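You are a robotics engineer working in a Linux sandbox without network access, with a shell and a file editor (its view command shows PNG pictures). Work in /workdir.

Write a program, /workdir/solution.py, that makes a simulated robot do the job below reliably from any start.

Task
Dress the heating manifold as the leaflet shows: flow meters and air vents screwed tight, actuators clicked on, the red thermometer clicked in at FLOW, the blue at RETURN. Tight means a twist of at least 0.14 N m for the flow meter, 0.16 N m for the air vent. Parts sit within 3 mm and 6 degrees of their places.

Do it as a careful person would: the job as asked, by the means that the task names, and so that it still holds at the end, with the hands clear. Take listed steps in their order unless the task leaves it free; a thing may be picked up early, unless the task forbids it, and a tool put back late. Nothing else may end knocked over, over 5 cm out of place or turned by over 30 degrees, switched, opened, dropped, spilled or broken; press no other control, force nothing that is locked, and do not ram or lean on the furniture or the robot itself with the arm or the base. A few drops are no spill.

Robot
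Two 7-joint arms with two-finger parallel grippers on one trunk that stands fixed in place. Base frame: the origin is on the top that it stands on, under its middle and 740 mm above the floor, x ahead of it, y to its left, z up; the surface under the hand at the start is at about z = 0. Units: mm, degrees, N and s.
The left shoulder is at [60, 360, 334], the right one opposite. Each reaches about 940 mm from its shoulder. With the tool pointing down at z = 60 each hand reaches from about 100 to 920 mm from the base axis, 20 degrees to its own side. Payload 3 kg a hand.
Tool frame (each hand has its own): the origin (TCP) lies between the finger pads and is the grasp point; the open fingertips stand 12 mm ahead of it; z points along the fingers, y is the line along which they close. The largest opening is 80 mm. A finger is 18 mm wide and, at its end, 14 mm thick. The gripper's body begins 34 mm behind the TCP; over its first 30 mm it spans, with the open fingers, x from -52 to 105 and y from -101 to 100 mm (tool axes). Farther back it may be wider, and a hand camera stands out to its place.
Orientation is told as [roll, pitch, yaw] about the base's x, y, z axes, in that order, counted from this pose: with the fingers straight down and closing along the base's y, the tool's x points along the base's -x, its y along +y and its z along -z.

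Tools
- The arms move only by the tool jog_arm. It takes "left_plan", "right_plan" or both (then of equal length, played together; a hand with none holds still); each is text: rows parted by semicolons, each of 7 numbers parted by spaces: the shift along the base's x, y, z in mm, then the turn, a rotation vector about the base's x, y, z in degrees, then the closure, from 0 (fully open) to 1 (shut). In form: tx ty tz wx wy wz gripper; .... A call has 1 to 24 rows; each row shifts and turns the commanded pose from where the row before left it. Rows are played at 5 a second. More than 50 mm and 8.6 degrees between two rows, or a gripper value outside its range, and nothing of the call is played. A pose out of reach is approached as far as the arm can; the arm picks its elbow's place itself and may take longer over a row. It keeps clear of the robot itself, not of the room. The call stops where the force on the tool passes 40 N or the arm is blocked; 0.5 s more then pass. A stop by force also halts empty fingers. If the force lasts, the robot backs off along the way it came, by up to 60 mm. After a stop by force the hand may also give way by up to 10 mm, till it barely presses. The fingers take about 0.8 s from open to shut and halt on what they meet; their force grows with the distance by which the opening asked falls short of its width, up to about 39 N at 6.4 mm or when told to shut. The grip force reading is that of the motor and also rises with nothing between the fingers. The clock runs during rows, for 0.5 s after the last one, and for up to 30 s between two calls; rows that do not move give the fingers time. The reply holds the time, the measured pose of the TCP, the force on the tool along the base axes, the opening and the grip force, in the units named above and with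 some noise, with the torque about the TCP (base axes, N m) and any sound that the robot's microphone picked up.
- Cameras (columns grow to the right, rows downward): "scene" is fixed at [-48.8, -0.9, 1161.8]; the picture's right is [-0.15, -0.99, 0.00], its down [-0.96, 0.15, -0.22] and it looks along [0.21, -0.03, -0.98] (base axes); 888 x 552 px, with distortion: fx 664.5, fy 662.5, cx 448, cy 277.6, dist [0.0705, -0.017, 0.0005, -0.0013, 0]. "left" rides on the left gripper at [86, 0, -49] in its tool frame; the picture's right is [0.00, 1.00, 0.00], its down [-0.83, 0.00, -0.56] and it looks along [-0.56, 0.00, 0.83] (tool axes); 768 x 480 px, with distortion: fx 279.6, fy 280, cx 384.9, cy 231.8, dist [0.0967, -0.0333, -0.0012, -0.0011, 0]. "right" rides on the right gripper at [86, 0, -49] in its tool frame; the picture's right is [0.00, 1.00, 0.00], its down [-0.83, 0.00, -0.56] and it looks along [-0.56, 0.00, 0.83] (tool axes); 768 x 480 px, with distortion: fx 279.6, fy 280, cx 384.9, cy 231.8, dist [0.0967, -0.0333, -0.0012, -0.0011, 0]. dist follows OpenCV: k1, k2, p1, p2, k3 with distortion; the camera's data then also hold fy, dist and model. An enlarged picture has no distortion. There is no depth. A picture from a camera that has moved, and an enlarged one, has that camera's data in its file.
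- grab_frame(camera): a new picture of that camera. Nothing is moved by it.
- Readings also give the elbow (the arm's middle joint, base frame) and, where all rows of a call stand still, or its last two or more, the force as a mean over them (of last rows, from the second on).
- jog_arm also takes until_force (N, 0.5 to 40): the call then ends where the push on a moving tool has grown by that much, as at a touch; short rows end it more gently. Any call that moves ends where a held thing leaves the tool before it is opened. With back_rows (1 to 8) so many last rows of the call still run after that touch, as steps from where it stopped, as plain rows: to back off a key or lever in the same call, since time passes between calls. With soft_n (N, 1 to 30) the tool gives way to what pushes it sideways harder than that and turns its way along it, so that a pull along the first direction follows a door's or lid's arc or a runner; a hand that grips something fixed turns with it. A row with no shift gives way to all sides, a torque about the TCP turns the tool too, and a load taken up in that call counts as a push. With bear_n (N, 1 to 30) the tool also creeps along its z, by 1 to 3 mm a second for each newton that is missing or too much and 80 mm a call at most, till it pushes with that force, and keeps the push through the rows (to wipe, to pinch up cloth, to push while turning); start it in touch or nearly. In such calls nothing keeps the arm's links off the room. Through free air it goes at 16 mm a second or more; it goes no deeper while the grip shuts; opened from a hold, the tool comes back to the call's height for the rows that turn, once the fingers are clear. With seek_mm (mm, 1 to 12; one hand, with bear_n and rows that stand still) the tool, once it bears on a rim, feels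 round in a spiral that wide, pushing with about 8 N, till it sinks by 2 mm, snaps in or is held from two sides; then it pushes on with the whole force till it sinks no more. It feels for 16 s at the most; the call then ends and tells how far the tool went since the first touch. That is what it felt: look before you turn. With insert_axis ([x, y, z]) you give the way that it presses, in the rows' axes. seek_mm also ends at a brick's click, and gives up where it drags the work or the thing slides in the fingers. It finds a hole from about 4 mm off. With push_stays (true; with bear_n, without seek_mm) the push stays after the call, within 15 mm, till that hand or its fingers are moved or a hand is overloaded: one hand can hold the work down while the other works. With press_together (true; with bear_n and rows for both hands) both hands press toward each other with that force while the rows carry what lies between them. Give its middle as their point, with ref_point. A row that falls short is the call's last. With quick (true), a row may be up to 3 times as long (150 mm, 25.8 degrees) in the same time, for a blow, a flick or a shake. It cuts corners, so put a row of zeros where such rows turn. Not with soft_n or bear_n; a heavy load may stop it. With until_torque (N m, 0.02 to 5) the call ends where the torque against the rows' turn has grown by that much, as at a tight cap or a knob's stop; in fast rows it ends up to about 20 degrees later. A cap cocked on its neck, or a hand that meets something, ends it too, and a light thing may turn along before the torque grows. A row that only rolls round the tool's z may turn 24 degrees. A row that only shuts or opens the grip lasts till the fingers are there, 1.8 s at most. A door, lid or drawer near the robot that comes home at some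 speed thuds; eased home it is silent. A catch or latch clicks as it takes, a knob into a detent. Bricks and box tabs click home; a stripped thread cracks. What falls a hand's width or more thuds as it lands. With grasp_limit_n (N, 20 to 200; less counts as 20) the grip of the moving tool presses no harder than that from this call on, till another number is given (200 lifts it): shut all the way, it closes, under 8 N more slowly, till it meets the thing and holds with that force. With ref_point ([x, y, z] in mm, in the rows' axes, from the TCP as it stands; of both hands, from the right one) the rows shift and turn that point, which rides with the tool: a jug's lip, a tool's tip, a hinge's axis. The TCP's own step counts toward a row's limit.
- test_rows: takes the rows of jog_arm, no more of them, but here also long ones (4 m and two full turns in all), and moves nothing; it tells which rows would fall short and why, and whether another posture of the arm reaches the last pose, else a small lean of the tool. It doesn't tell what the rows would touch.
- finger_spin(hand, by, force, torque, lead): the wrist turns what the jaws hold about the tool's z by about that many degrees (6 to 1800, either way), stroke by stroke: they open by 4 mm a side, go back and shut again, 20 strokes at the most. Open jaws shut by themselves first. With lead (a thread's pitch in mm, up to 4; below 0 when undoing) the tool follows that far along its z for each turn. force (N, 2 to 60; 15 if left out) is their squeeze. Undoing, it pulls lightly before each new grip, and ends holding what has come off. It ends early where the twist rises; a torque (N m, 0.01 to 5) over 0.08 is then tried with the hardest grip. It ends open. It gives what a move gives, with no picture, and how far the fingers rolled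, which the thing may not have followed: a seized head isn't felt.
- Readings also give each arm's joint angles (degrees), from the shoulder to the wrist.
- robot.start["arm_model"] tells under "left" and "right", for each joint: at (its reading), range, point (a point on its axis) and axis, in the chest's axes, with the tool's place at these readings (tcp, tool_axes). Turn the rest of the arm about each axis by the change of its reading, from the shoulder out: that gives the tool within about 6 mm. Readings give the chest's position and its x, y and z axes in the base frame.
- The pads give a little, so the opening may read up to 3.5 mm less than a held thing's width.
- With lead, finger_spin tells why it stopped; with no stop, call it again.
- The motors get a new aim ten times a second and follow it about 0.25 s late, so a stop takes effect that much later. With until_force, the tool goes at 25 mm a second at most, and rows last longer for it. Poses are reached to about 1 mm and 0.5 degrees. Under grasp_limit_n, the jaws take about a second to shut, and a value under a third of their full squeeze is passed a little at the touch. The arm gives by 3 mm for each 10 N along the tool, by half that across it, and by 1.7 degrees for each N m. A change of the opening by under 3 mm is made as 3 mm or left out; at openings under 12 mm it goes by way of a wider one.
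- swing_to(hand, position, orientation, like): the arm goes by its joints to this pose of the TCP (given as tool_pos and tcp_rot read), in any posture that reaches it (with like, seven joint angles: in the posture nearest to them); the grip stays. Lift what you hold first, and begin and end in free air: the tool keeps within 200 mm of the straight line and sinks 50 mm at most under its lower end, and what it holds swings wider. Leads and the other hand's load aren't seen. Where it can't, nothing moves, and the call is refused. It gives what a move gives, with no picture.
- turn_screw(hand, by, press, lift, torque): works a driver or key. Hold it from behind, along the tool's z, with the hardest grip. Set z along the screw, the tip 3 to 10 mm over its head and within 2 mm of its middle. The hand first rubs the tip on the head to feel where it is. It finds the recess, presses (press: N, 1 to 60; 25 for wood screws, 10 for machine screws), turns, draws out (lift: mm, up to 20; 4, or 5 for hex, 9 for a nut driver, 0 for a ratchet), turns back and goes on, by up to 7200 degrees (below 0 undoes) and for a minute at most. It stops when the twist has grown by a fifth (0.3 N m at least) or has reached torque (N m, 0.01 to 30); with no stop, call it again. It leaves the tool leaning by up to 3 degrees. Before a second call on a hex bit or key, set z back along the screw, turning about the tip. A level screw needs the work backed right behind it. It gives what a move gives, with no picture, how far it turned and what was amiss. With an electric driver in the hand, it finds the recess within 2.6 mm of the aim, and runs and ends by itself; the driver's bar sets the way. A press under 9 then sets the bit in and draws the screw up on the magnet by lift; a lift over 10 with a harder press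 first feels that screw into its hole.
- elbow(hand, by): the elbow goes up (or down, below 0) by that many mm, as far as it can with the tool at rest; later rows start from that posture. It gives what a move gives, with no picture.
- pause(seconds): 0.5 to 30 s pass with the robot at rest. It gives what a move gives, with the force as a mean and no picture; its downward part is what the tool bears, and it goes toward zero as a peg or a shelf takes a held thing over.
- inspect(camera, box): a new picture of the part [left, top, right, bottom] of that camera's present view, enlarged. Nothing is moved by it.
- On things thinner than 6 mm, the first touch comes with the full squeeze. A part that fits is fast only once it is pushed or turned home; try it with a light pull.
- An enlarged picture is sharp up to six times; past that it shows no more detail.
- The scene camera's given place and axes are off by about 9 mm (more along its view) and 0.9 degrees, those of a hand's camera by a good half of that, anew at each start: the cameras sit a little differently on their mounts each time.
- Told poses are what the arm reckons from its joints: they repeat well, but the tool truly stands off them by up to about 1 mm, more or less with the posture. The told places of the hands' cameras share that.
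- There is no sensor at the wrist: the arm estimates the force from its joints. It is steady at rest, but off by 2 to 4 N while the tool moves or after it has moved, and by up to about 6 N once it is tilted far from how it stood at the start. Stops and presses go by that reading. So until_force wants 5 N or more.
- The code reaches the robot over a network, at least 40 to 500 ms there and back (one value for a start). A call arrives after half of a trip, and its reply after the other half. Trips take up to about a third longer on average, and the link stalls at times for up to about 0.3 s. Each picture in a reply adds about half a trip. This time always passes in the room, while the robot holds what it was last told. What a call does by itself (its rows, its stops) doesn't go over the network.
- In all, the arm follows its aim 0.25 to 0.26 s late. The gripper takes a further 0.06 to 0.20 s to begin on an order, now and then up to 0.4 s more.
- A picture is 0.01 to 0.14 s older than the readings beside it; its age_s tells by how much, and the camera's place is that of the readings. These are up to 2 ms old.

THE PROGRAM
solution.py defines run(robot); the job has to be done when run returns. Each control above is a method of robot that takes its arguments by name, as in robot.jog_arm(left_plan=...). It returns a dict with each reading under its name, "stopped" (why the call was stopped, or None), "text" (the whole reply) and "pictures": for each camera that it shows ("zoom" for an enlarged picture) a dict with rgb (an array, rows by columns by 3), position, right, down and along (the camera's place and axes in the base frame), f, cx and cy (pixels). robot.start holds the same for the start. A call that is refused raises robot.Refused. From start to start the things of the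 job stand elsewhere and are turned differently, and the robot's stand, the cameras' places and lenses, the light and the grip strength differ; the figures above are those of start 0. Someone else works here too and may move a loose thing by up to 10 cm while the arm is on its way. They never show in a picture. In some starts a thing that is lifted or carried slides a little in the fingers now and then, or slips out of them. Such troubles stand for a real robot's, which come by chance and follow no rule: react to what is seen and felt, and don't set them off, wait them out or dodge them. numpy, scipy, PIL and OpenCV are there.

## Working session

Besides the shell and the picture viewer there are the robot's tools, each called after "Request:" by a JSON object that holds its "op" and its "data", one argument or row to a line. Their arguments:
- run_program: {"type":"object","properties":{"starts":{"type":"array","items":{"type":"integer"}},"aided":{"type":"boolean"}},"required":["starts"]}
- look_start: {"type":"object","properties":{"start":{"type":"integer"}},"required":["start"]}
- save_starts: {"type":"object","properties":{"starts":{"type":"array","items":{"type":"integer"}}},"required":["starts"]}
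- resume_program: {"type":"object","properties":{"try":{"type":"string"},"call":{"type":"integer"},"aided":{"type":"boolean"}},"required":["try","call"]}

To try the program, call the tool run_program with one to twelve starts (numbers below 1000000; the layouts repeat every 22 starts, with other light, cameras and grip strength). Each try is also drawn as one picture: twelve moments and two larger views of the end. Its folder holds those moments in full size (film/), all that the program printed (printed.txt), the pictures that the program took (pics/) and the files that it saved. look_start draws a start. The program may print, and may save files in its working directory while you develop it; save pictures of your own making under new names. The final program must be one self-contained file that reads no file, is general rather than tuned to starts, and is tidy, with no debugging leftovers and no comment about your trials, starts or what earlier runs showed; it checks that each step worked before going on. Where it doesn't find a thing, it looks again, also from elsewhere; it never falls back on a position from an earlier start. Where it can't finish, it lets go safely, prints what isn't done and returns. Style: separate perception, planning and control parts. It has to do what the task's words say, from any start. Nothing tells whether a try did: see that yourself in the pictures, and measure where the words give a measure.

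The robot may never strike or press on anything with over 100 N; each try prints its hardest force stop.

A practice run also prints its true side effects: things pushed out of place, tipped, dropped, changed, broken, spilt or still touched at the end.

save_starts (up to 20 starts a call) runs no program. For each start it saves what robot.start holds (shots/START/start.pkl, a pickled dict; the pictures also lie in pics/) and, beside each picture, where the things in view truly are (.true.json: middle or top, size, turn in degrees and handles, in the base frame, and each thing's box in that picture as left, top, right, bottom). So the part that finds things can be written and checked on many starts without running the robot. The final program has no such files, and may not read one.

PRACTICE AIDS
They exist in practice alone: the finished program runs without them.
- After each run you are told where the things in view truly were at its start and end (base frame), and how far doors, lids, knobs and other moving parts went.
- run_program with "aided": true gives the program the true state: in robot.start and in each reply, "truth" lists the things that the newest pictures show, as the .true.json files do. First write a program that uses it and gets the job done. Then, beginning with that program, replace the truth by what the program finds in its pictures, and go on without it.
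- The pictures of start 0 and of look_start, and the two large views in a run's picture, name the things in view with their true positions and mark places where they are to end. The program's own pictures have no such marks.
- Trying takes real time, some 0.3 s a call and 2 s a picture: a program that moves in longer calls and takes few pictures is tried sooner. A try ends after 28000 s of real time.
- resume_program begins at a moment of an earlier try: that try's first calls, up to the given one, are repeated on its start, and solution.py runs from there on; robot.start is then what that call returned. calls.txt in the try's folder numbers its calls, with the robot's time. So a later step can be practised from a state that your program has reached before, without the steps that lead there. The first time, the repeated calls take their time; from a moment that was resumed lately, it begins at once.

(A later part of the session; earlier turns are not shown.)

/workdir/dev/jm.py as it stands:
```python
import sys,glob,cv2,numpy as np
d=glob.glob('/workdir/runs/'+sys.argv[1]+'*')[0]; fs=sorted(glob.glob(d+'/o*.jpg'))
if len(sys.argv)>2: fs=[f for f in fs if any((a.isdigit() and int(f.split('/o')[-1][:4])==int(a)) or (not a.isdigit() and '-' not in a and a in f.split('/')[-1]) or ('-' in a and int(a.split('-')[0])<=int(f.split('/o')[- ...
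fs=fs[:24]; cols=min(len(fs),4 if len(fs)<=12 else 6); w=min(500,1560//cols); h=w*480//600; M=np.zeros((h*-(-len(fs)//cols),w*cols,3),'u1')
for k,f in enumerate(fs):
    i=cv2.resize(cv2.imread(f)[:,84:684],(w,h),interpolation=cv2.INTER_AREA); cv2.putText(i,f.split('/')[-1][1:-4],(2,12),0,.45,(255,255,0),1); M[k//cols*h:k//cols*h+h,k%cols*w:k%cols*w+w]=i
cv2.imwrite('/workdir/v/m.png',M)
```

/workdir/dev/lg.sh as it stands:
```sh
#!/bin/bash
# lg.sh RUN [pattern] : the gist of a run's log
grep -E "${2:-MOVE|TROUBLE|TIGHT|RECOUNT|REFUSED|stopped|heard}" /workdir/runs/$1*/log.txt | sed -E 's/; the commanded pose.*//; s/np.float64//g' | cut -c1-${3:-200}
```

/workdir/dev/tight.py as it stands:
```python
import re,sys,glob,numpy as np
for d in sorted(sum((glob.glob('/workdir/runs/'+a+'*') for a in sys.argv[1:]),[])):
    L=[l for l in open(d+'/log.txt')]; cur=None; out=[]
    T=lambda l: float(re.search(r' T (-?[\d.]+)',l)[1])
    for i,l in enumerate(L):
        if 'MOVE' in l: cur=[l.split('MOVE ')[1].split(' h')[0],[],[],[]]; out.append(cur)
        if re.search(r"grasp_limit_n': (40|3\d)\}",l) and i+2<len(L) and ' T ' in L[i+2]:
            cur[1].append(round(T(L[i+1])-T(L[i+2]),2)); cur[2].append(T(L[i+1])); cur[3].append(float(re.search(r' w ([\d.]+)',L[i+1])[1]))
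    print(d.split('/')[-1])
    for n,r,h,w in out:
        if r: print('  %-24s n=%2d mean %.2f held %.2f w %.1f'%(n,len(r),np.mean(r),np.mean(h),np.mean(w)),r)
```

Request:
{"op": "run_program", "data": {
  "starts": [105,106,107,108,109]
}}

```text
start 105: the program ran to its end; ended at 2372 s after 1017 calls; force stops 0; side effects: none; picture: runs/070_start105/film.png
truly, at the start (base frame, mm): locking collar middle [289.0, 245.0, 8.0], turned -158.0 degrees; adapter ring middle [263.0, -429.0, 6.0], turned 4.0 degrees; locking collar middle [226.0, 216.0, 8.0], turned 16.0 degrees; locking collar middle [99.0, 6.0, 8.0], turned -109.0 degrees; adapter ring middle [426.0, -548.0, 6.0], turned -76.0 degrees; locking collar middle [159.0, 210.0, 8.0], turned 141.0 degrees; adapter ring middle [191.0, -174.0, 6.0], turned -35.0 degrees; flow meter middle [307.0, 157.0, 11.0], turned 78.0 degrees; valve actuator middle [344.0, -387.0, 21.0], turned -155.0 degrees; flow meter middle [463.0, 68.0, 11.0], turned -140.0 degrees; valve actuator middle [332.0, -477.0, 21.0], turned 146.0 degrees; flow meter middle [377.0, 85.0, 11.0], turned -27.0 degrees; valve actuator middle [425.0, -383.0, 27.0], turned -88.0 degrees; flow meter middle [490.0, 210.0, 11.0], turned 99.0 degrees; valve actuator middle [425.0, -460.0, 27.0], turned -51.0 degrees; air vent middle [473.0, -221.0, 27.0], turned -100.0 degrees
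truly, at the end (base frame, mm): locking collar middle [375.0, -65.0, 74.0], turned 159.0 degrees; adapter ring middle [285.0, -215.0, 72.0], turned -116.0 degrees; locking collar middle [375.0, -116.0, 74.0], turned -66.0 degrees; adapter ring middle [285.0, -165.0, 72.0], turned -168.0 degrees; locking collar middle [375.0, -215.0, 74.0], turned -152.0 degrees; adapter ring middle [285.0, -65.0, 72.0], turned -46.0 degrees; locking collar middle [375.0, -165.0, 74.0], turned 90.0 degrees; adapter ring middle [285.0, -116.0, 72.0], turned -155.0 degrees; flow meter middle [375.0, -65.0, 94.0], turned 4.0 degrees; valve actuator middle [285.0, -215.0, 93.0], turned -5.0 degrees; flow meter middle [375.0, -165.0, 94.0], turned -69.0 degrees; valve actuator middle [285.0, -165.0, 93.0], turned 11.0 degrees; flow meter middle [375.0, -215.0, 94.0], turned 12.0 degrees; valve actuator middle [285.0, -115.0, 93.0], turned -116.0 degrees; flow meter middle [375.0, -115.0, 94.0], turned -61.0 degrees; valve actuator middle [285.0, -65.0, 93.0], turned 14.0 degrees
Trying again: the air vent lies otherwise than expected.
The manifold is dressed.
calls 1016 t 2372.0 cpu 243

start 106: the program ran to its end; ended at 2394 s after 1042 calls; force stops 0; side effects: none; picture: runs/070_start106/film.png
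truly, at the start (base frame, mm): locking collar middle [42.0, 200.0, 8.0], turned -120.0 degrees; adapter ring middle [194.0, -73.0, 6.0], turned -128.0 degrees; locking collar middle [352.0, 371.0, 8.0], turned 89.0 degrees; adapter ring middle [182.0, -136.0, 6.0], turned -159.0 degrees; locking collar middle [542.0, 234.0, 8.0], turned 42.0 degrees; adapter ring middle [172.0, -230.0, 6.0], turned 17.0 degrees; locking collar middle [441.0, 267.0, 8.0], turned 155.0 degrees; adapter ring middle [416.0, -270.0, 6.0], turned -164.0 degrees; flow meter middle [277.0, 206.0, 11.0], turned 164.0 degrees; valve actuator middle [351.0, -320.0, 21.0], turned 148.0 degrees; flow meter middle [135.0, 171.0, 11.0], turned 172.0 degrees; valve actuator middle [209.0, -305.0, 21.0], turned -158.0 degrees; flow meter middle [378.0, 190.0, 11.0], turned -165.0 degrees; valve actuator middle [451.0, -331.0, 27.0], turned -91.0 degrees; flow meter middle [367.0, 297.0, 28.0], turned -112.0 degrees; valve actuator middle [530.0, -385.0, 21.0], turned 123.0 degrees
truly, at the end (base frame, mm): locking collar middle [375.0, -114.0, 74.0], turned -158.0 degrees; adapter ring middle [285.0, -116.0, 72.0], turned 35.0 degrees; locking collar middle [375.0, -15.0, 74.0], turned 106.0 degrees; adapter ring middle [285.0, -66.0, 72.0], turned 41.0 degrees; locking collar middle [375.0, -65.0, 74.0], turned 10.0 degrees; adapter ring middle [285.0, -15.0, 72.0], turned -4.0 degrees; locking collar middle [375.0, 35.0, 74.0], turned 49.0 degrees; adapter ring middle [285.0, 35.0, 72.0], turned -135.0 degrees; flow meter middle [375.0, -15.0, 94.0], turned 11.0 degrees; valve actuator middle [285.0, -15.0, 93.0], turned -56.0 degrees; flow meter middle [375.0, -115.0, 94.0], turned 35.0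 degrees; valve actuator middle [285.0, -115.0, 93.0], turned 138.0 degrees; flow meter middle [375.0, -65.0, 94.0], turned 67.0 degrees; valve actuator middle [285.0, 35.0, 93.0], turned -43.0 degrees; flow meter middle [375.0, 35.0, 94.0], turned -118.0 degrees; valve actuator middle [285.0, -65.0, 93.0], turned 55.0 degrees
The manifold is dressed.
calls 1041 t 2393.4 cpu 206

start 107: the program ran to its end; ended at 2391 s after 1059 calls; force stops 0; side effects: none; picture: runs/070_start107/film.png
truly, at the start (base frame, mm): locking collar middle [239.0, 202.0, 8.0], turned -172.0 degrees; adapter ring middle [143.0, -236.0, 6.0], turned -151.0 degrees; locking collar middle [273.0, 255.0, 8.0], turned -6.0 degrees; adapter ring middle [424.0, -476.0, 6.0], turned 99.0 degrees; locking collar middle [166.0, -41.0, 8.0], turned 7.0 degrees; adapter ring middle [191.0, 69.0, 6.0], turned -45.0 degrees; locking collar middle [482.0, 184.0, 8.0], turned 1.0 degrees; adapter ring middle [152.0, -99.0, 6.0], turned 7.0 degrees; flow meter middle [296.0, 205.0, 28.0], turned -76.0 degrees; valve actuator middle [242.0, -290.0, 27.0], turned -88.0 degrees; flow meter middle [337.0, 265.0, 11.0], turned -137.0 degrees; valve actuator middle [350.0, -335.0, 27.0], turned -82.0 degrees; flow meter middle [352.0, 179.0, 28.0], turned -79.0 degrees; valve actuator middle [560.0, -325.0, 21.0], turned 10.0 degrees; flow meter middle [449.0, 339.0, 11.0], turned -74.0 degrees; valve actuator middle [497.0, -424.0, 21.0], turned -124.0 degrees
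truly, at the end (base frame, mm): locking collar middle [375.0, -65.0, 74.0], turned 147.0 degrees; locking collar middle [375.0, -16.0, 74.0], turned -48.0 degrees; adapter ring middle [285.0, 35.0, 72.0], turned -140.0 degrees; locking collar middle [375.0, -116.0, 74.0], turned 15.0 degrees; locking collar middle [375.0, 34.0, 74.0], turned -120.0 degrees; flow meter middle [375.0, -65.0, 94.0], turned -24.0 degrees; valve actuator middle [285.0, -15.0, 93.0], turned -44.0 degrees; flow meter middle [375.0, -115.0, 94.0], turned -145.0 degrees; valve actuator middle [285.0, 35.0, 93.0], turned -46.0 degrees; flow meter middle [375.0, 35.0, 94.0], turned -145.0 degrees; valve actuator middle [285.0, -115.0, 93.0], turned 51.0 degrees; flow meter middle [375.0, -15.0, 94.0], turned 1.0 degrees; valve actuator middle [285.0, -65.0, 93.0], turned 112.0 degrees; air vent middle [375.0, -180.0, 93.0], turned -98.0 degrees; red thermometer middle [375.0, 104.0, 84.0], turned 159.0 degrees; air vent middle [285.0, -180.0, 93.0], turned -147.0 degrees
Trying again: the flow meter slipped out of the fingers.
Trying again: the flow meter slipped out of the fingers.
Trying again: the flow meter slipped out of the fingers.
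Trying again: the air vent is not where it was expected.
The manifold is dressed.
calls 1058 t 2390.7 cpu 181

start 108: the program ran to its end; ended at 3194 s after 1502 calls; force stops 0; side effects: none; picture: runs/070_start108/film.png
truly, at the start (base frame, mm): locking collar middle [75.0, -61.0, 8.0], turned -60.0 degrees; adapter ring middle [440.0, -525.0, 6.0], turned 131.0 degrees; locking collar middle [354.0, 300.0, 8.0], turned 40.0 degrees; adapter ring middle [188.0, -213.0, 6.0], turned -103.0 degrees; locking collar middle [102.0, 139.0, 8.0], turned 72.0 degrees; adapter ring middle [200.0, -432.0, 6.0], turned -69.0 degrees; locking collar middle [551.0, 153.0, 8.0], turned 82.0 degrees; adapter ring middle [170.0, -491.0, 6.0], turned -87.0 degrees; flow meter middle [306.0, 102.0, 11.0], turned -171.0 degrees; valve actuator middle [339.0, -360.0, 21.0], turned -94.0 degrees; flow meter middle [248.0, 154.0, 11.0], turned -166.0 degrees; valve actuator middle [329.0, -451.0, 21.0], turned -140.0 degrees; flow meter middle [392.0, 133.0, 28.0], turned -111.0 degrees; valve actuator middle [430.0, -380.0, 21.0], turned -41.0 degrees; flow meter middle [468.0, 133.0, 11.0], turned -88.0 degrees; valve actuator middle [588.0, -436.0, 21.0], turned -131.0 degrees
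truly, at the end (base frame, mm): locking collar middle [375.0, -214.0, 74.0], turned -70.0 degrees; locking collar middle [374.0, -65.0, 74.0], turned 58.0 degrees; locking collar middle [375.0, -165.0, 74.0], turned -111.0 degrees; locking collar middle [375.0, -115.0, 74.0], turned -10.0 degrees; flow meter middle [375.0, -215.0, 94.0], turned -56.0 degrees; valve actuator middle [285.0, -65.0, 93.0], turned 55.0 degrees; flow meter middle [375.0, -165.0, 94.0], turned -61.0 degrees; valve actuator middle [285.0, -215.0, 93.0], turned -72.0 degrees; flow meter middle [375.0, -65.0, 94.0], turned -117.0 degrees; valve actuator middle [285.0, -115.0, 93.0], turned 92.0 degrees; flow meter middle [375.0, -115.0, 94.0], turned 53.0 degrees; valve actuator middle [285.0, -165.0, 93.0], turned 16.0 degrees; air vent middle [375.0, -280.0, 93.0], turned -96.0 degrees; red thermometer middle [375.0, 4.0, 84.0], turned -84.0 degrees; air vent middle [285.0, -280.0, 93.0], turned -26.0 degrees; blue thermometer middle [285.0, 4.0, 84.0], turned 74.0 degrees
Trying again: the flow meter slipped out of the fingers.
Trying again: the air vent lies otherwise than expected.
Trying again: the air vent does not sit in the fingers as it should.
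Trying again: the air vent does not sit in the fingers as it should.
Trying again: the air vent does not sit in the fingers as it should.
Trying again: the air vent at RETURN is not seen home on its place.
Trying again: the air vent is not where it was expected.
Trying again: the air vent slipped out of the fingers.
The manifold is dressed.
calls 1502 t 3193.4 cpu 273

start 109: the program ran to its end; ended at 2160 s after 1016 calls; force stops 0; side effects: none; picture: runs/070_start109/film.png
truly, at the start (base frame, mm): locking collar middle [180.0, -117.0, 8.0], turned 32.0 degrees; adapter ring middle [213.0, -429.0, 6.0], turned -177.0 degrees; locking collar middle [178.0, 210.0, 8.0], turned -161.0 degrees; adapter ring middle [352.0, -574.0, 6.0], turned 105.0 degrees; locking collar middle [166.0, 118.0, 8.0], turned -85.0 degrees; adapter ring middle [171.0, -248.0, 6.0], turned -14.0 degrees; locking collar middle [394.0, 210.0, 8.0], turned 13.0 degrees; adapter ring middle [441.0, -426.0, 6.0], turned 96.0 degrees; flow meter middle [250.0, 88.0, 11.0], turned 20.0 degrees; valve actuator middle [359.0, -394.0, 27.0], turned -116.0 degrees; flow meter middle [257.0, 299.0, 11.0], turned 89.0 degrees; valve actuator middle [351.0, -491.0, 21.0], turned -90.0 degrees; flow meter middle [462.0, 117.0, 11.0], turned 137.0 degrees; valve actuator middle [484.0, -335.0, 27.0], turned -98.0 degrees; flow meter middle [442.0, 281.0, 11.0], turned 38.0 degrees; valve actuator middle [455.0, -490.0, 21.0], turned -117.0 degrees
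truly, at the end (base frame, mm): locking collar middle [375.0, -215.0, 74.0], turned 134.0 degrees; adapter ring middle [285.0, -215.0, 72.0], turned -138.0 degrees; locking collar middle [374.0, -115.0, 74.0], turned 87.0 degrees; adapter ring middle [285.0, -116.0, 72.0], turned -175.0 degrees; locking collar middle [375.0, -165.0, 74.0], turned 33.0 degrees; adapter ring middle [285.0, -66.0, 72.0], turned -159.0 degrees; locking collar middle [375.0, -65.0, 74.0], turned -106.0 degrees; adapter ring middle [285.0, -165.0, 72.0], turned -123.0 degrees; flow meter middle [375.0, -165.0, 94.0], turned 27.0 degrees; valve actuator middle [285.0, -115.0, 93.0], turned -64.0 degrees; flow meter middle [375.0, -215.0, 94.0], turned 53.0 degrees; valve actuator middle [285.0, -165.0, 93.0], turned -6.0 degrees; flow meter middle [375.0, -115.0, 94.0], turned 136.0 degrees; valve actuator middle [285.0, -65.0, 93.0], turned -2.0 degrees; flow meter middle [375.0, -65.0, 94.0], turned 85.0 degrees; valve actuator middle [285.0, -215.0, 93.0], turned 24.0 degrees
Trying again: the flow meter slipped out of the fingers.
Trying again: the flow meter slipped out of the fingers.
The manifold is dressed.
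calls 1015 t 2160.0 cpu 232
```

```bash
cd /workdir; dev/lg.sh 070_start108 'MOVE|TROUBLE|RECOUNT|locate_held|locate_fitted|heard' 190 | grep -n -i -B1 -A2 'vent' | cut -d: -f2- | sed 's/^[0-9]*-//' | head -90; python dev/tight.py 070 | cut -c1-140
```

```text
[72] MOVE actuator ~ right h26 t90 s0 r-24 [ 337.9 -358.9   20.5] tilt 90 -> [ 480.  -450.    20.5] cost 0.6 0.1 cpu 130
[91] MOVE air vent ~ right h28 t90 s-40 r0 [ 438.9 -247.4   16. ] tilt 90 -> [ 580. -550.   16.] cost 0.6 0.6 cpu 136
[109] MOVE flow meter 1 right h44 t0 s0 r0 [390.8 133.3  28. ] tilt 0 -> [374.1 -64.2  94.5] cost 0.1 0.1 cpu 137
[126]   locate_held d=[-0.1  1.1 -0.8] ang=[0.4 0.1 0. ] s=0.80
-
[433]   locate_fitted flow meter d=[ 0.1 -0.1  0. ] ang=0.1 s=0.86
[433] MOVE air vent at FLOW left h37 t0 s0 r0 [ 461.8 -159.1   27. ] tilt 0 -> [ 374.4 -279.2   93.5] cost 0.4 0.0 cpu 161
[449]   locate_held d=[ 0.   0.1 -0.5] ang=[0.2 0.6 0. ] s=0.63
[483]   locate_fitted air vent d=[ 0.   0.3 -1. ] ang=0.7 s=0.84
[483] MOVE air vent ^ right h34 t70 s0 r0 [ 570.  -554.2   16. ] tilt 90 -> [330. 150.  27.] cost 0.4 0.3 cpu 164
[505]   locate_held d=[-2.5 -0.1  1.5] ang=[ 0.1 -0.7  0.3] s=0.49
[510] MOVE air vent at RETURN left h37 t0 s0 r0 [328.4 149.9  27. ] tilt 0 -> [ 284.4 -279.4   93.5] cost 0.3 0.2 cpu 167
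[519] TROUBLE the air vent lies otherwise than expected
[519] MOVE air vent at RETURN left h37 t0 s0 r0 [328.  138.8  27. ] tilt 0 -> [ 284.4 -279.4   93.5] cost 0.2 0.2 cpu 168
[533]   locate_held d=[ 0.9 -0.7 -0.6] ang=[-0.2  5.4  0. ] s=0.42
[533] TROUBLE the air vent does not sit in the fingers as it should
[548] RECOUNT gone [] new [] missing [] cpu 170
[548] MOVE air vent at RETURN left h37 t0 s0 r0 [328.  140.2  27. ] tilt 0 -> [ 284.4 -279.4   93.5] cost 0.2 0.2 cpu 170
[563]   locate_held d=[ 0.8 -0.4  0.1] ang=[ 0.5  5.8 -0. ] s=0.39
[563] TROUBLE the air vent does not sit in the fingers as it should
[578] RECOUNT gone [] new [] missing [] cpu 172
[578] MOVE air vent at RETURN left h37 t0 s0 r0 [328.  139.9  27. ] tilt 0 -> [ 284.4 -279.4   93.5] cost 0.2 0.2 cpu 173
[593]   locate_held d=[1.3 0.3 0.2] ang=[-0.6  5.5  0. ] s=0.41
[593] TROUBLE the air vent does not sit in the fingers as it should
[608] RECOUNT gone [] new [] missing [] cpu 174
[608] MOVE air vent at RETURN left h37 t0 s0 r0 [326.9 139.6  27. ] tilt 0 -> [ 284.4 -279.4   93.5] cost 0.2 0.3 cpu 174
[623]   locate_held d=[ 4.  -0.5  0.8] ang=[ 0.  -5.7 -0. ] s=0.45
[786]   locate_fitted air vent d=[-0.1 -0.1  8.9] ang=0.3 s=0.12
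[786] TROUBLE the air vent at RETURN is not seen home on its place
[789]   locate_fitted air vent d=[ 0.1 -0.2  8.2] ang=0.5 s=0.11
[792] RECOUNT gone [] new [('air vent', [331.0, -338.0, 16.0], 90)] missing [] cpu 177
[792] MOVE air vent ~ left pinch9.0 [ 330.6 -338.    16. ] tilt 90 -> [530. 300.  16.] cost 0.6 0.6 cpu 183
[797] TROUBLE the air vent is not where it was expected
[804] RECOUNT gone [] new [] missing ['air vent'] cpu 185
[857] RECOUNT gone [] new [('air vent', [181.0, -75.0, 16.0], 90)] missing [] cpu 189
[857] MOVE air vent ~ left h28 t110 s0 r0 [181.  -75.3  16. ] tilt 90 -> [530. 300.  16.] cost 0.7 0.4 cpu 191
 thud | stopped (left hand): the held thing left the tool
[870] TROUBLE the air vent slipped out of the fingers
[878] RECOUNT gone [] new [('air vent', [392.0, 213.0, 16.0], 90)] missing [] cpu 192
[878] MOVE air vent ^ right h34 t70 s0 r0 [392.2 213.   16. ] tilt 90 -> [330. 150.  27.] cost 0.2 0.3 cpu 194
[895]   locate_held d=[ 0.   1.1 -0.4] ang=[ 0.1 -1.   0.2] s=0.94
[900] MOVE air vent at RETURN left h37 t0 s0 r0 [330.4 150.3  27. ] tilt 0 -> [ 284.4 -279.4   93.5] cost 0.3 0.3 cpu 196
[919]   locate_held d=[-0.1  0.5  0.3] ang=[-0.1  0.3  0. ] s=0.63
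[953]   locate_fitted air vent d=[-0.1  0.6 -1. ] ang=0.8 s=0.84
[953] MOVE locking collar 1 right h20 t0 s0 r0 [352.1 299.7   8. ] tilt 0 -> [374.1 -64.2  79.5] cost 0.1 0.5 cpu 199
[970]   locate_held d=[-0.2  0.8 -0.3] ang=[-0.2  0.   0. ] s=0.83
070_start105
  flow meter 1 right       n= 6 mean 0.15 held 0.12 w 23.1 [0.23, 0.2, -0.05, 0.21, 0.17, 0.14]
  flow meter 2 left        n= 3 mean 0.19 held 0.32 w 23.1 [0.15, 0.11, 0.32]
  flow meter 3 left        n= 3 mean 0.22 held 0.22 w 22.9 [0.21, 0.22, 0.24]
  flow meter 4 left        n= 3 mean 0.20 held 0.27 w 22.8 [0.18, 0.21, 0.21]
  air vent at FLOW left    n= 3 mean 0.34 held 0.45 w 31.2 [0.4, 0.43, 0.2]
  air vent at RETURN left  n= 3 mean 0.34 held 0.43 w 31.3 [0.21, 0.34, 0.46]
070_start106
  flow meter 1 right       n= 3 mean 0.23 held 0.18 w 22.9 [0.15, 0.29, 0.25]
  flow meter 2 right       n= 3 mean 0.26 held 0.27 w 23.0 [0.42, 0.13, 0.22]
  flow meter 3 right       n= 3 mean 0.19 held 0.31 w 23.0 [0.22, 0.21, 0.14]
  flow meter 4 right       n= 6 mean 0.13 held 0.26 w 22.9 [0.16, 0.07, 0.01, 0.19, 0.19, 0.14]
  air vent at FLOW left    n= 3 mean 0.45 held 0.42 w 31.2 [0.42, 0.36, 0.57]
  air vent at RETURN left  n= 3 mean 0.37 held 0.31 w 31.3 [0.32, 0.38, 0.4]
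070_start107
  flow meter 1 right       n= 3 mean 0.19 held 0.29 w 23.0 [0.16, 0.27, 0.14]
  flow meter 2 left        n= 3 mean 0.20 held 0.21 w 23.0 [0.24, 0.13, 0.24]
  flow meter 3 left        n= 3 mean 0.23 held 0.21 w 23.0 [0.24, 0.26, 0.19]
  flow meter 4 left        n= 3 mean 0.19 held 0.15 w 23.0 [0.19, 0.19, 0.2]
  air vent at FLOW left    n= 3 mean 0.48 held 0.48 w 31.1 [0.59, 0.37, 0.47]
  air vent at RETURN left  n= 3 mean 0.41 held 0.38 w 31.1 [0.41, 0.45, 0.38]
070_start108
  flow meter 1 right       n= 3 mean 0.18 held 0.34 w 22.9 [0.21, 0.21, 0.11]
  flow meter 2 left        n= 3 mean 0.22 held 0.19 w 22.8 [0.14, 0.2, 0.31]
  flow meter 3 right       n= 3 mean 0.22 held 0.37 w 22.8 [0.22, 0.17, 0.26]
  flow meter 4 right       n= 3 mean 0.20 held 0.35 w 22.9 [0.21, 0.2, 0.18]
  air vent at FLOW left    n= 3 mean 0.25 held 0.31 w 31.3 [0.19, 0.25, 0.31]
  air vent at RETURN left  n=32 mean 0.02 held 0.02 w 0.0 [0.0, 0.05, -0.01, 0.0, 0.0, -0.02, 0.0, -0.01, -0.07, 0.19, 0.01, -0.04, 0.0, 0.0
  air vent at RETURN left  n= 3 mean 0.33 held 0.39 w 31.4 [0.42, 0.3, 0.27]
070_start109
  flow meter 1 left        n= 3 mean 0.27 held 0.30 w 23.0 [0.28, 0.26, 0.26]
  flow meter 2 left        n= 3 mean 0.32 held 0.33 w 23.0 [0.34, 0.33, 0.3]
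  flow meter 3 right       n= 3 mean 0.26 held 0.23 w 23.0 [0.2, 0.24, 0.35]
  flow meter 4 right       n= 3 mean 0.27 held 0.20 w 22.9 [0.21, 0.29, 0.3]
  air vent at FLOW left    n= 3 mean 0.49 held 0.53 w 31.4 [0.48, 0.48, 0.52]
  air vent at RETURN left  n= 3 mean 0.47 held 0.55 w 31.3 [0.26, 0.59, 0.55]
```

```bash
cd /workdir && ls runs/070_start108/o0{09,10,48,49,50,51,52,53,54,55,56,61,62}*; dev/lg.sh 070_start108 'locate_resting air' 190; dev/L 070_start108 622 650 230; python dev/jm.py 070_start108 98 109 493 505 510 519 525 533 623 624 786 789
```

```text
runs/070_start108/o0091_resting.jpg
runs/070_start108/o0096_resting.jpg
runs/070_start108/o0109_resting.jpg
runs/070_start108/o0483_fitted.jpg
runs/070_start108/o0492_resting.jpg
runs/070_start108/o0505_held.jpg
runs/070_start108/o0510_resting.jpg
runs/070_start108/o0519_resting.jpg
runs/070_start108/o0523_resting.jpg
runs/070_start108/o0533_held.jpg
runs/070_start108/o0553_resting.jpg
runs/070_start108/o0563_held.jpg
runs/070_start108/o0613_resting.jpg
runs/070_start108/o0623_held.jpg
runs/070_start108/o0624_guide.jpg
[96]   locate_resting air vent d=[-0.4  0.5  0. ] ang=0.7 s=0.82
[109]   locate_resting air vent d=[-2.6  5.9  0. ] ang=0.2 s=0.34
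[109]   locate_resting air vent d=[ 4.2 -0.6  0. ] ang=0.5 s=0.60
[441]   locate_resting air vent d=[ 0.9 -0.1  0. ] ang=0.0 s=0.88
[492]   locate_resting air vent d=[0.1 0.8 0. ] ang=0.3 s=0.62
[510]   locate_resting air vent d=[-1.6 -0.1  0. ] ang=0.0 s=0.46
[519]   locate_resting air vent d=[-0.5 -4.4  0. ] ang=0.0 s=0.65
[519]   locate_resting air vent d=[-0.3  0.3  0. ] ang=0.0 s=0.75
[523]   locate_resting air vent d=[0.  1.4 0. ] ang=0.0 s=0.79
[553]   locate_resting air vent d=[ 0.  -0.3  0. ] ang=0.0 s=0.78
[583]   locate_resting air vent d=[-1.2 -0.3  0. ] ang=0.0 s=0.80
[613]   locate_resting air vent d=[-0.3  1.   0. ] ang=0.0 s=0.78
[797]   locate_resting air vent d=[ 3.2 -0.7  0. ] ang=1.1 s=0.00
[864]   locate_resting air vent d=[ 1.8 -0.8  0. ] ang=0.3 s=0.80
[886]   locate_resting air vent d=[0.6 0.1 0. ] ang=0.2 s=0.79
[900]   locate_resting air vent d=[0.4 0.3 0. ] ang=0.0 s=0.59
[909]   locate_resting air vent d=[ 0.2 -0.6  0. ] ang=0.0 s=0.88
[622]   jog_arm l  t=1507 [ 284.7 -278.7  162. ] F [0.5 1.4 0.3] w 31.1 q7 7.0 T 0.04 
[623]   locate_held d=[ 4.  -0.5  0.8] ang=[ 0.  -5.7 -0. ] s=0.45
[624]   locate_guide d=[ 0.2  0.2 -0. ]
[625] * jog_arm l {'until_force': 16} t=1512 [ 288.5 -284.3  120.2] F [ 2.3  2.7 -2.4] w 31.1 q7 6.5 T 0.03 
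[626]   jog_arm l  t=1513 [ 288.5 -284.2  120.3] F [ 2.3  2.8 -2.5] w 31.1 q7 6.5 T 0.04 
[627] * jog_arm l {'bear_n': 8} t=1517 [ 288.6 -284.8  113.4] F [-0.2  4.7  6.6] w 31.1 q7 6.6 T 0.14 
[628] * jog_arm l {'bear_n': 10, 'seek_mm': 4} t=1522 [ 284.1 -283.6  107.1] F [0.4 2.2 0.2] w 31.1 q7 7.1 T 0.2 the left tool went since the first touch: [-4.5, 1.1, -6.2] | stopped in row 8 (left hand): it sank and bears again, 
[629]   jog_arm l  t=1524 [ 284.1 -283.6  107.1] F [ 0.4  1.9 -0.4] w 42.2 q7 7.1 T 0.18 
[630]   jog_arm l  t=1525 [ 285.2 -279.2  107.5] F [ 0.9  0.4 -1.7] w 42.2 q7 7.5 T -0.06 
[631] * jog_arm l {'until_force': 10} t=1526 [ 285.1 -279.2  107.3] F [ 1.   0.4 -1.7] w 42.2 q7 7.5 T -0.07 
[634]   jog_arm l  t=1528 [ 285.2 -279.6  106.8] F [-0.5  0.8 -1.9] w 42.2 q7 7.5 T 0.11 
[635] * finger_spin l {'by': 612, 'force': 15, 'lead': 1.5} t=1532 [ 285.2 -279.5  106.7] F [-0.4  0.8 -1.9] w 0.0 q7 7.5 T 0.14 fingers rolled: 0.0 | strokes: 0 | stopped: the jaws are shut, and hold nothing
[636] * finger_spin l {'by': 480, 'force': 15, 'lead': 1.5, 'torque': 0.25} t=1534 [ 285.2 -279.5  106.7] F [-0.5  0.8 -1.8] w 0.0 q7 7.5 T 0.13 fingers rolled: 0.0 | strokes: 0 | stopped: the jaws are shut, and hold nothing
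[639]   jog_arm l  t=1536 [ 285.2 -279.6  106.8] F [-0.3  0.2 -0.9] w 0.0 q7 -15.6 T -0.02 
[640]   jog_arm l  t=1538 [ 285.1 -279.6  106.7] F [-0.3  0.1 -0.9] w 41.8 q7 -15.5 T 0.0 
[641]   jog_arm l  t=1539 [ 285.1 -279.6  106.7] F [-0.3  0.1 -0.9] w 41.8 q7 -15.5 T -0.02 
[642] * jog_arm l {'until_force': 10} t=1540 [ 284.8 -279.3  103.4] F [0.4 0.3 0.2] w 41.8 q7 -15.5 T 0.08 
[643]   jog_arm l  t=1542 [ 285.1 -279.1  103.4] F [ 2.3  3.3 -0.8] w 41.8 q7 7.0 T -0.04 
[644] * jog_arm l {'grasp_limit_n': 31} t=1544 [ 285.1 -279.1  103.3] F [ 2.3  3.2 -0.7] w 0.4 q7 6.9 T -0.03 
[645]   jog_arm l  t=1546 [ 284.9 -279.1  103.6] F [0.7 1.5 0.3] w 0.4 q7 -37.7 T -0.09 
[646]   jog_arm l  t=1548 [ 285.  -279.1  103.5] F [0.8 1.4 0.2] w 41.4 q7 -37.7 T -0.09 
[647]   jog_arm l  t=1550 [ 285.2 -279.   103.5] F [ 1.2  2.1 -0.1] w 41.4 q7 6.9 T 0.16 
[648] * jog_arm l {'grasp_limit_n': 31} t=1552 [ 285.2 -278.9  103.2] F [1.1 1.9 0. ] w 0.0 q7 6.8 T 0.18 
[649]   jog_arm l  t=1555 [ 285.8 -278.9  103.5] F [ 0.9  1.3 -1.5] w 0.0 q7 -32.9 T 0.05 
[650]   jog_arm l  t=1557 [ 285.4 -279.1  103.3] F [ 0.3  2.5 -0.7] w 41.8 q7 -32.9 T 0.0 ls: cannot access 'runs/070_start108/o054*': No such file or directory
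```

```bash
cd /workdir && cat dev/jm.py; python dev/jm.py 070_start108 96 109 492 505 510 523 533 623 624
```

```text
import sys,glob,cv2,numpy as np
d=glob.glob('/workdir/runs/'+sys.argv[1]+'*')[0]; fs=sorted(glob.glob(d+'/o*.jpg'))
if len(sys.argv)>2: fs=[f for f in fs if any((a.isdigit() and int(f.split('/o')[-1][:4])==int(a)) or (not a.isdigit() and '-' not in a and a in f.split('/')[-1]) or ('-' in a and int(a.split('-')[0])<=int(f.split('/o')[-1][:4])<=int(a.split('-')[1])) for a in sys.argv[2:])]
fs=fs[:24]; cols=min(len(fs),4 if len(fs)<=12 else 6); w=min(500,1560//cols); h=w*480//600; M=np.zeros((h*-(-len(fs)//cols),w*cols,3),'u1')
for k,f in enumerate(fs):
    i=cv2.resize(cv2.imread(f)[:,84:684],(w,h),interpolation=cv2.INTER_AREA); cv2.putText(i,f.split('/')[-1][1:-4],(2,12),0,.45,(255,255,0),1); M[k//cols*h:k//cols*h+h,k%cols*w:k%cols*w+w]=i
cv2.imwrite('/workdir/v/m.png',M)
```

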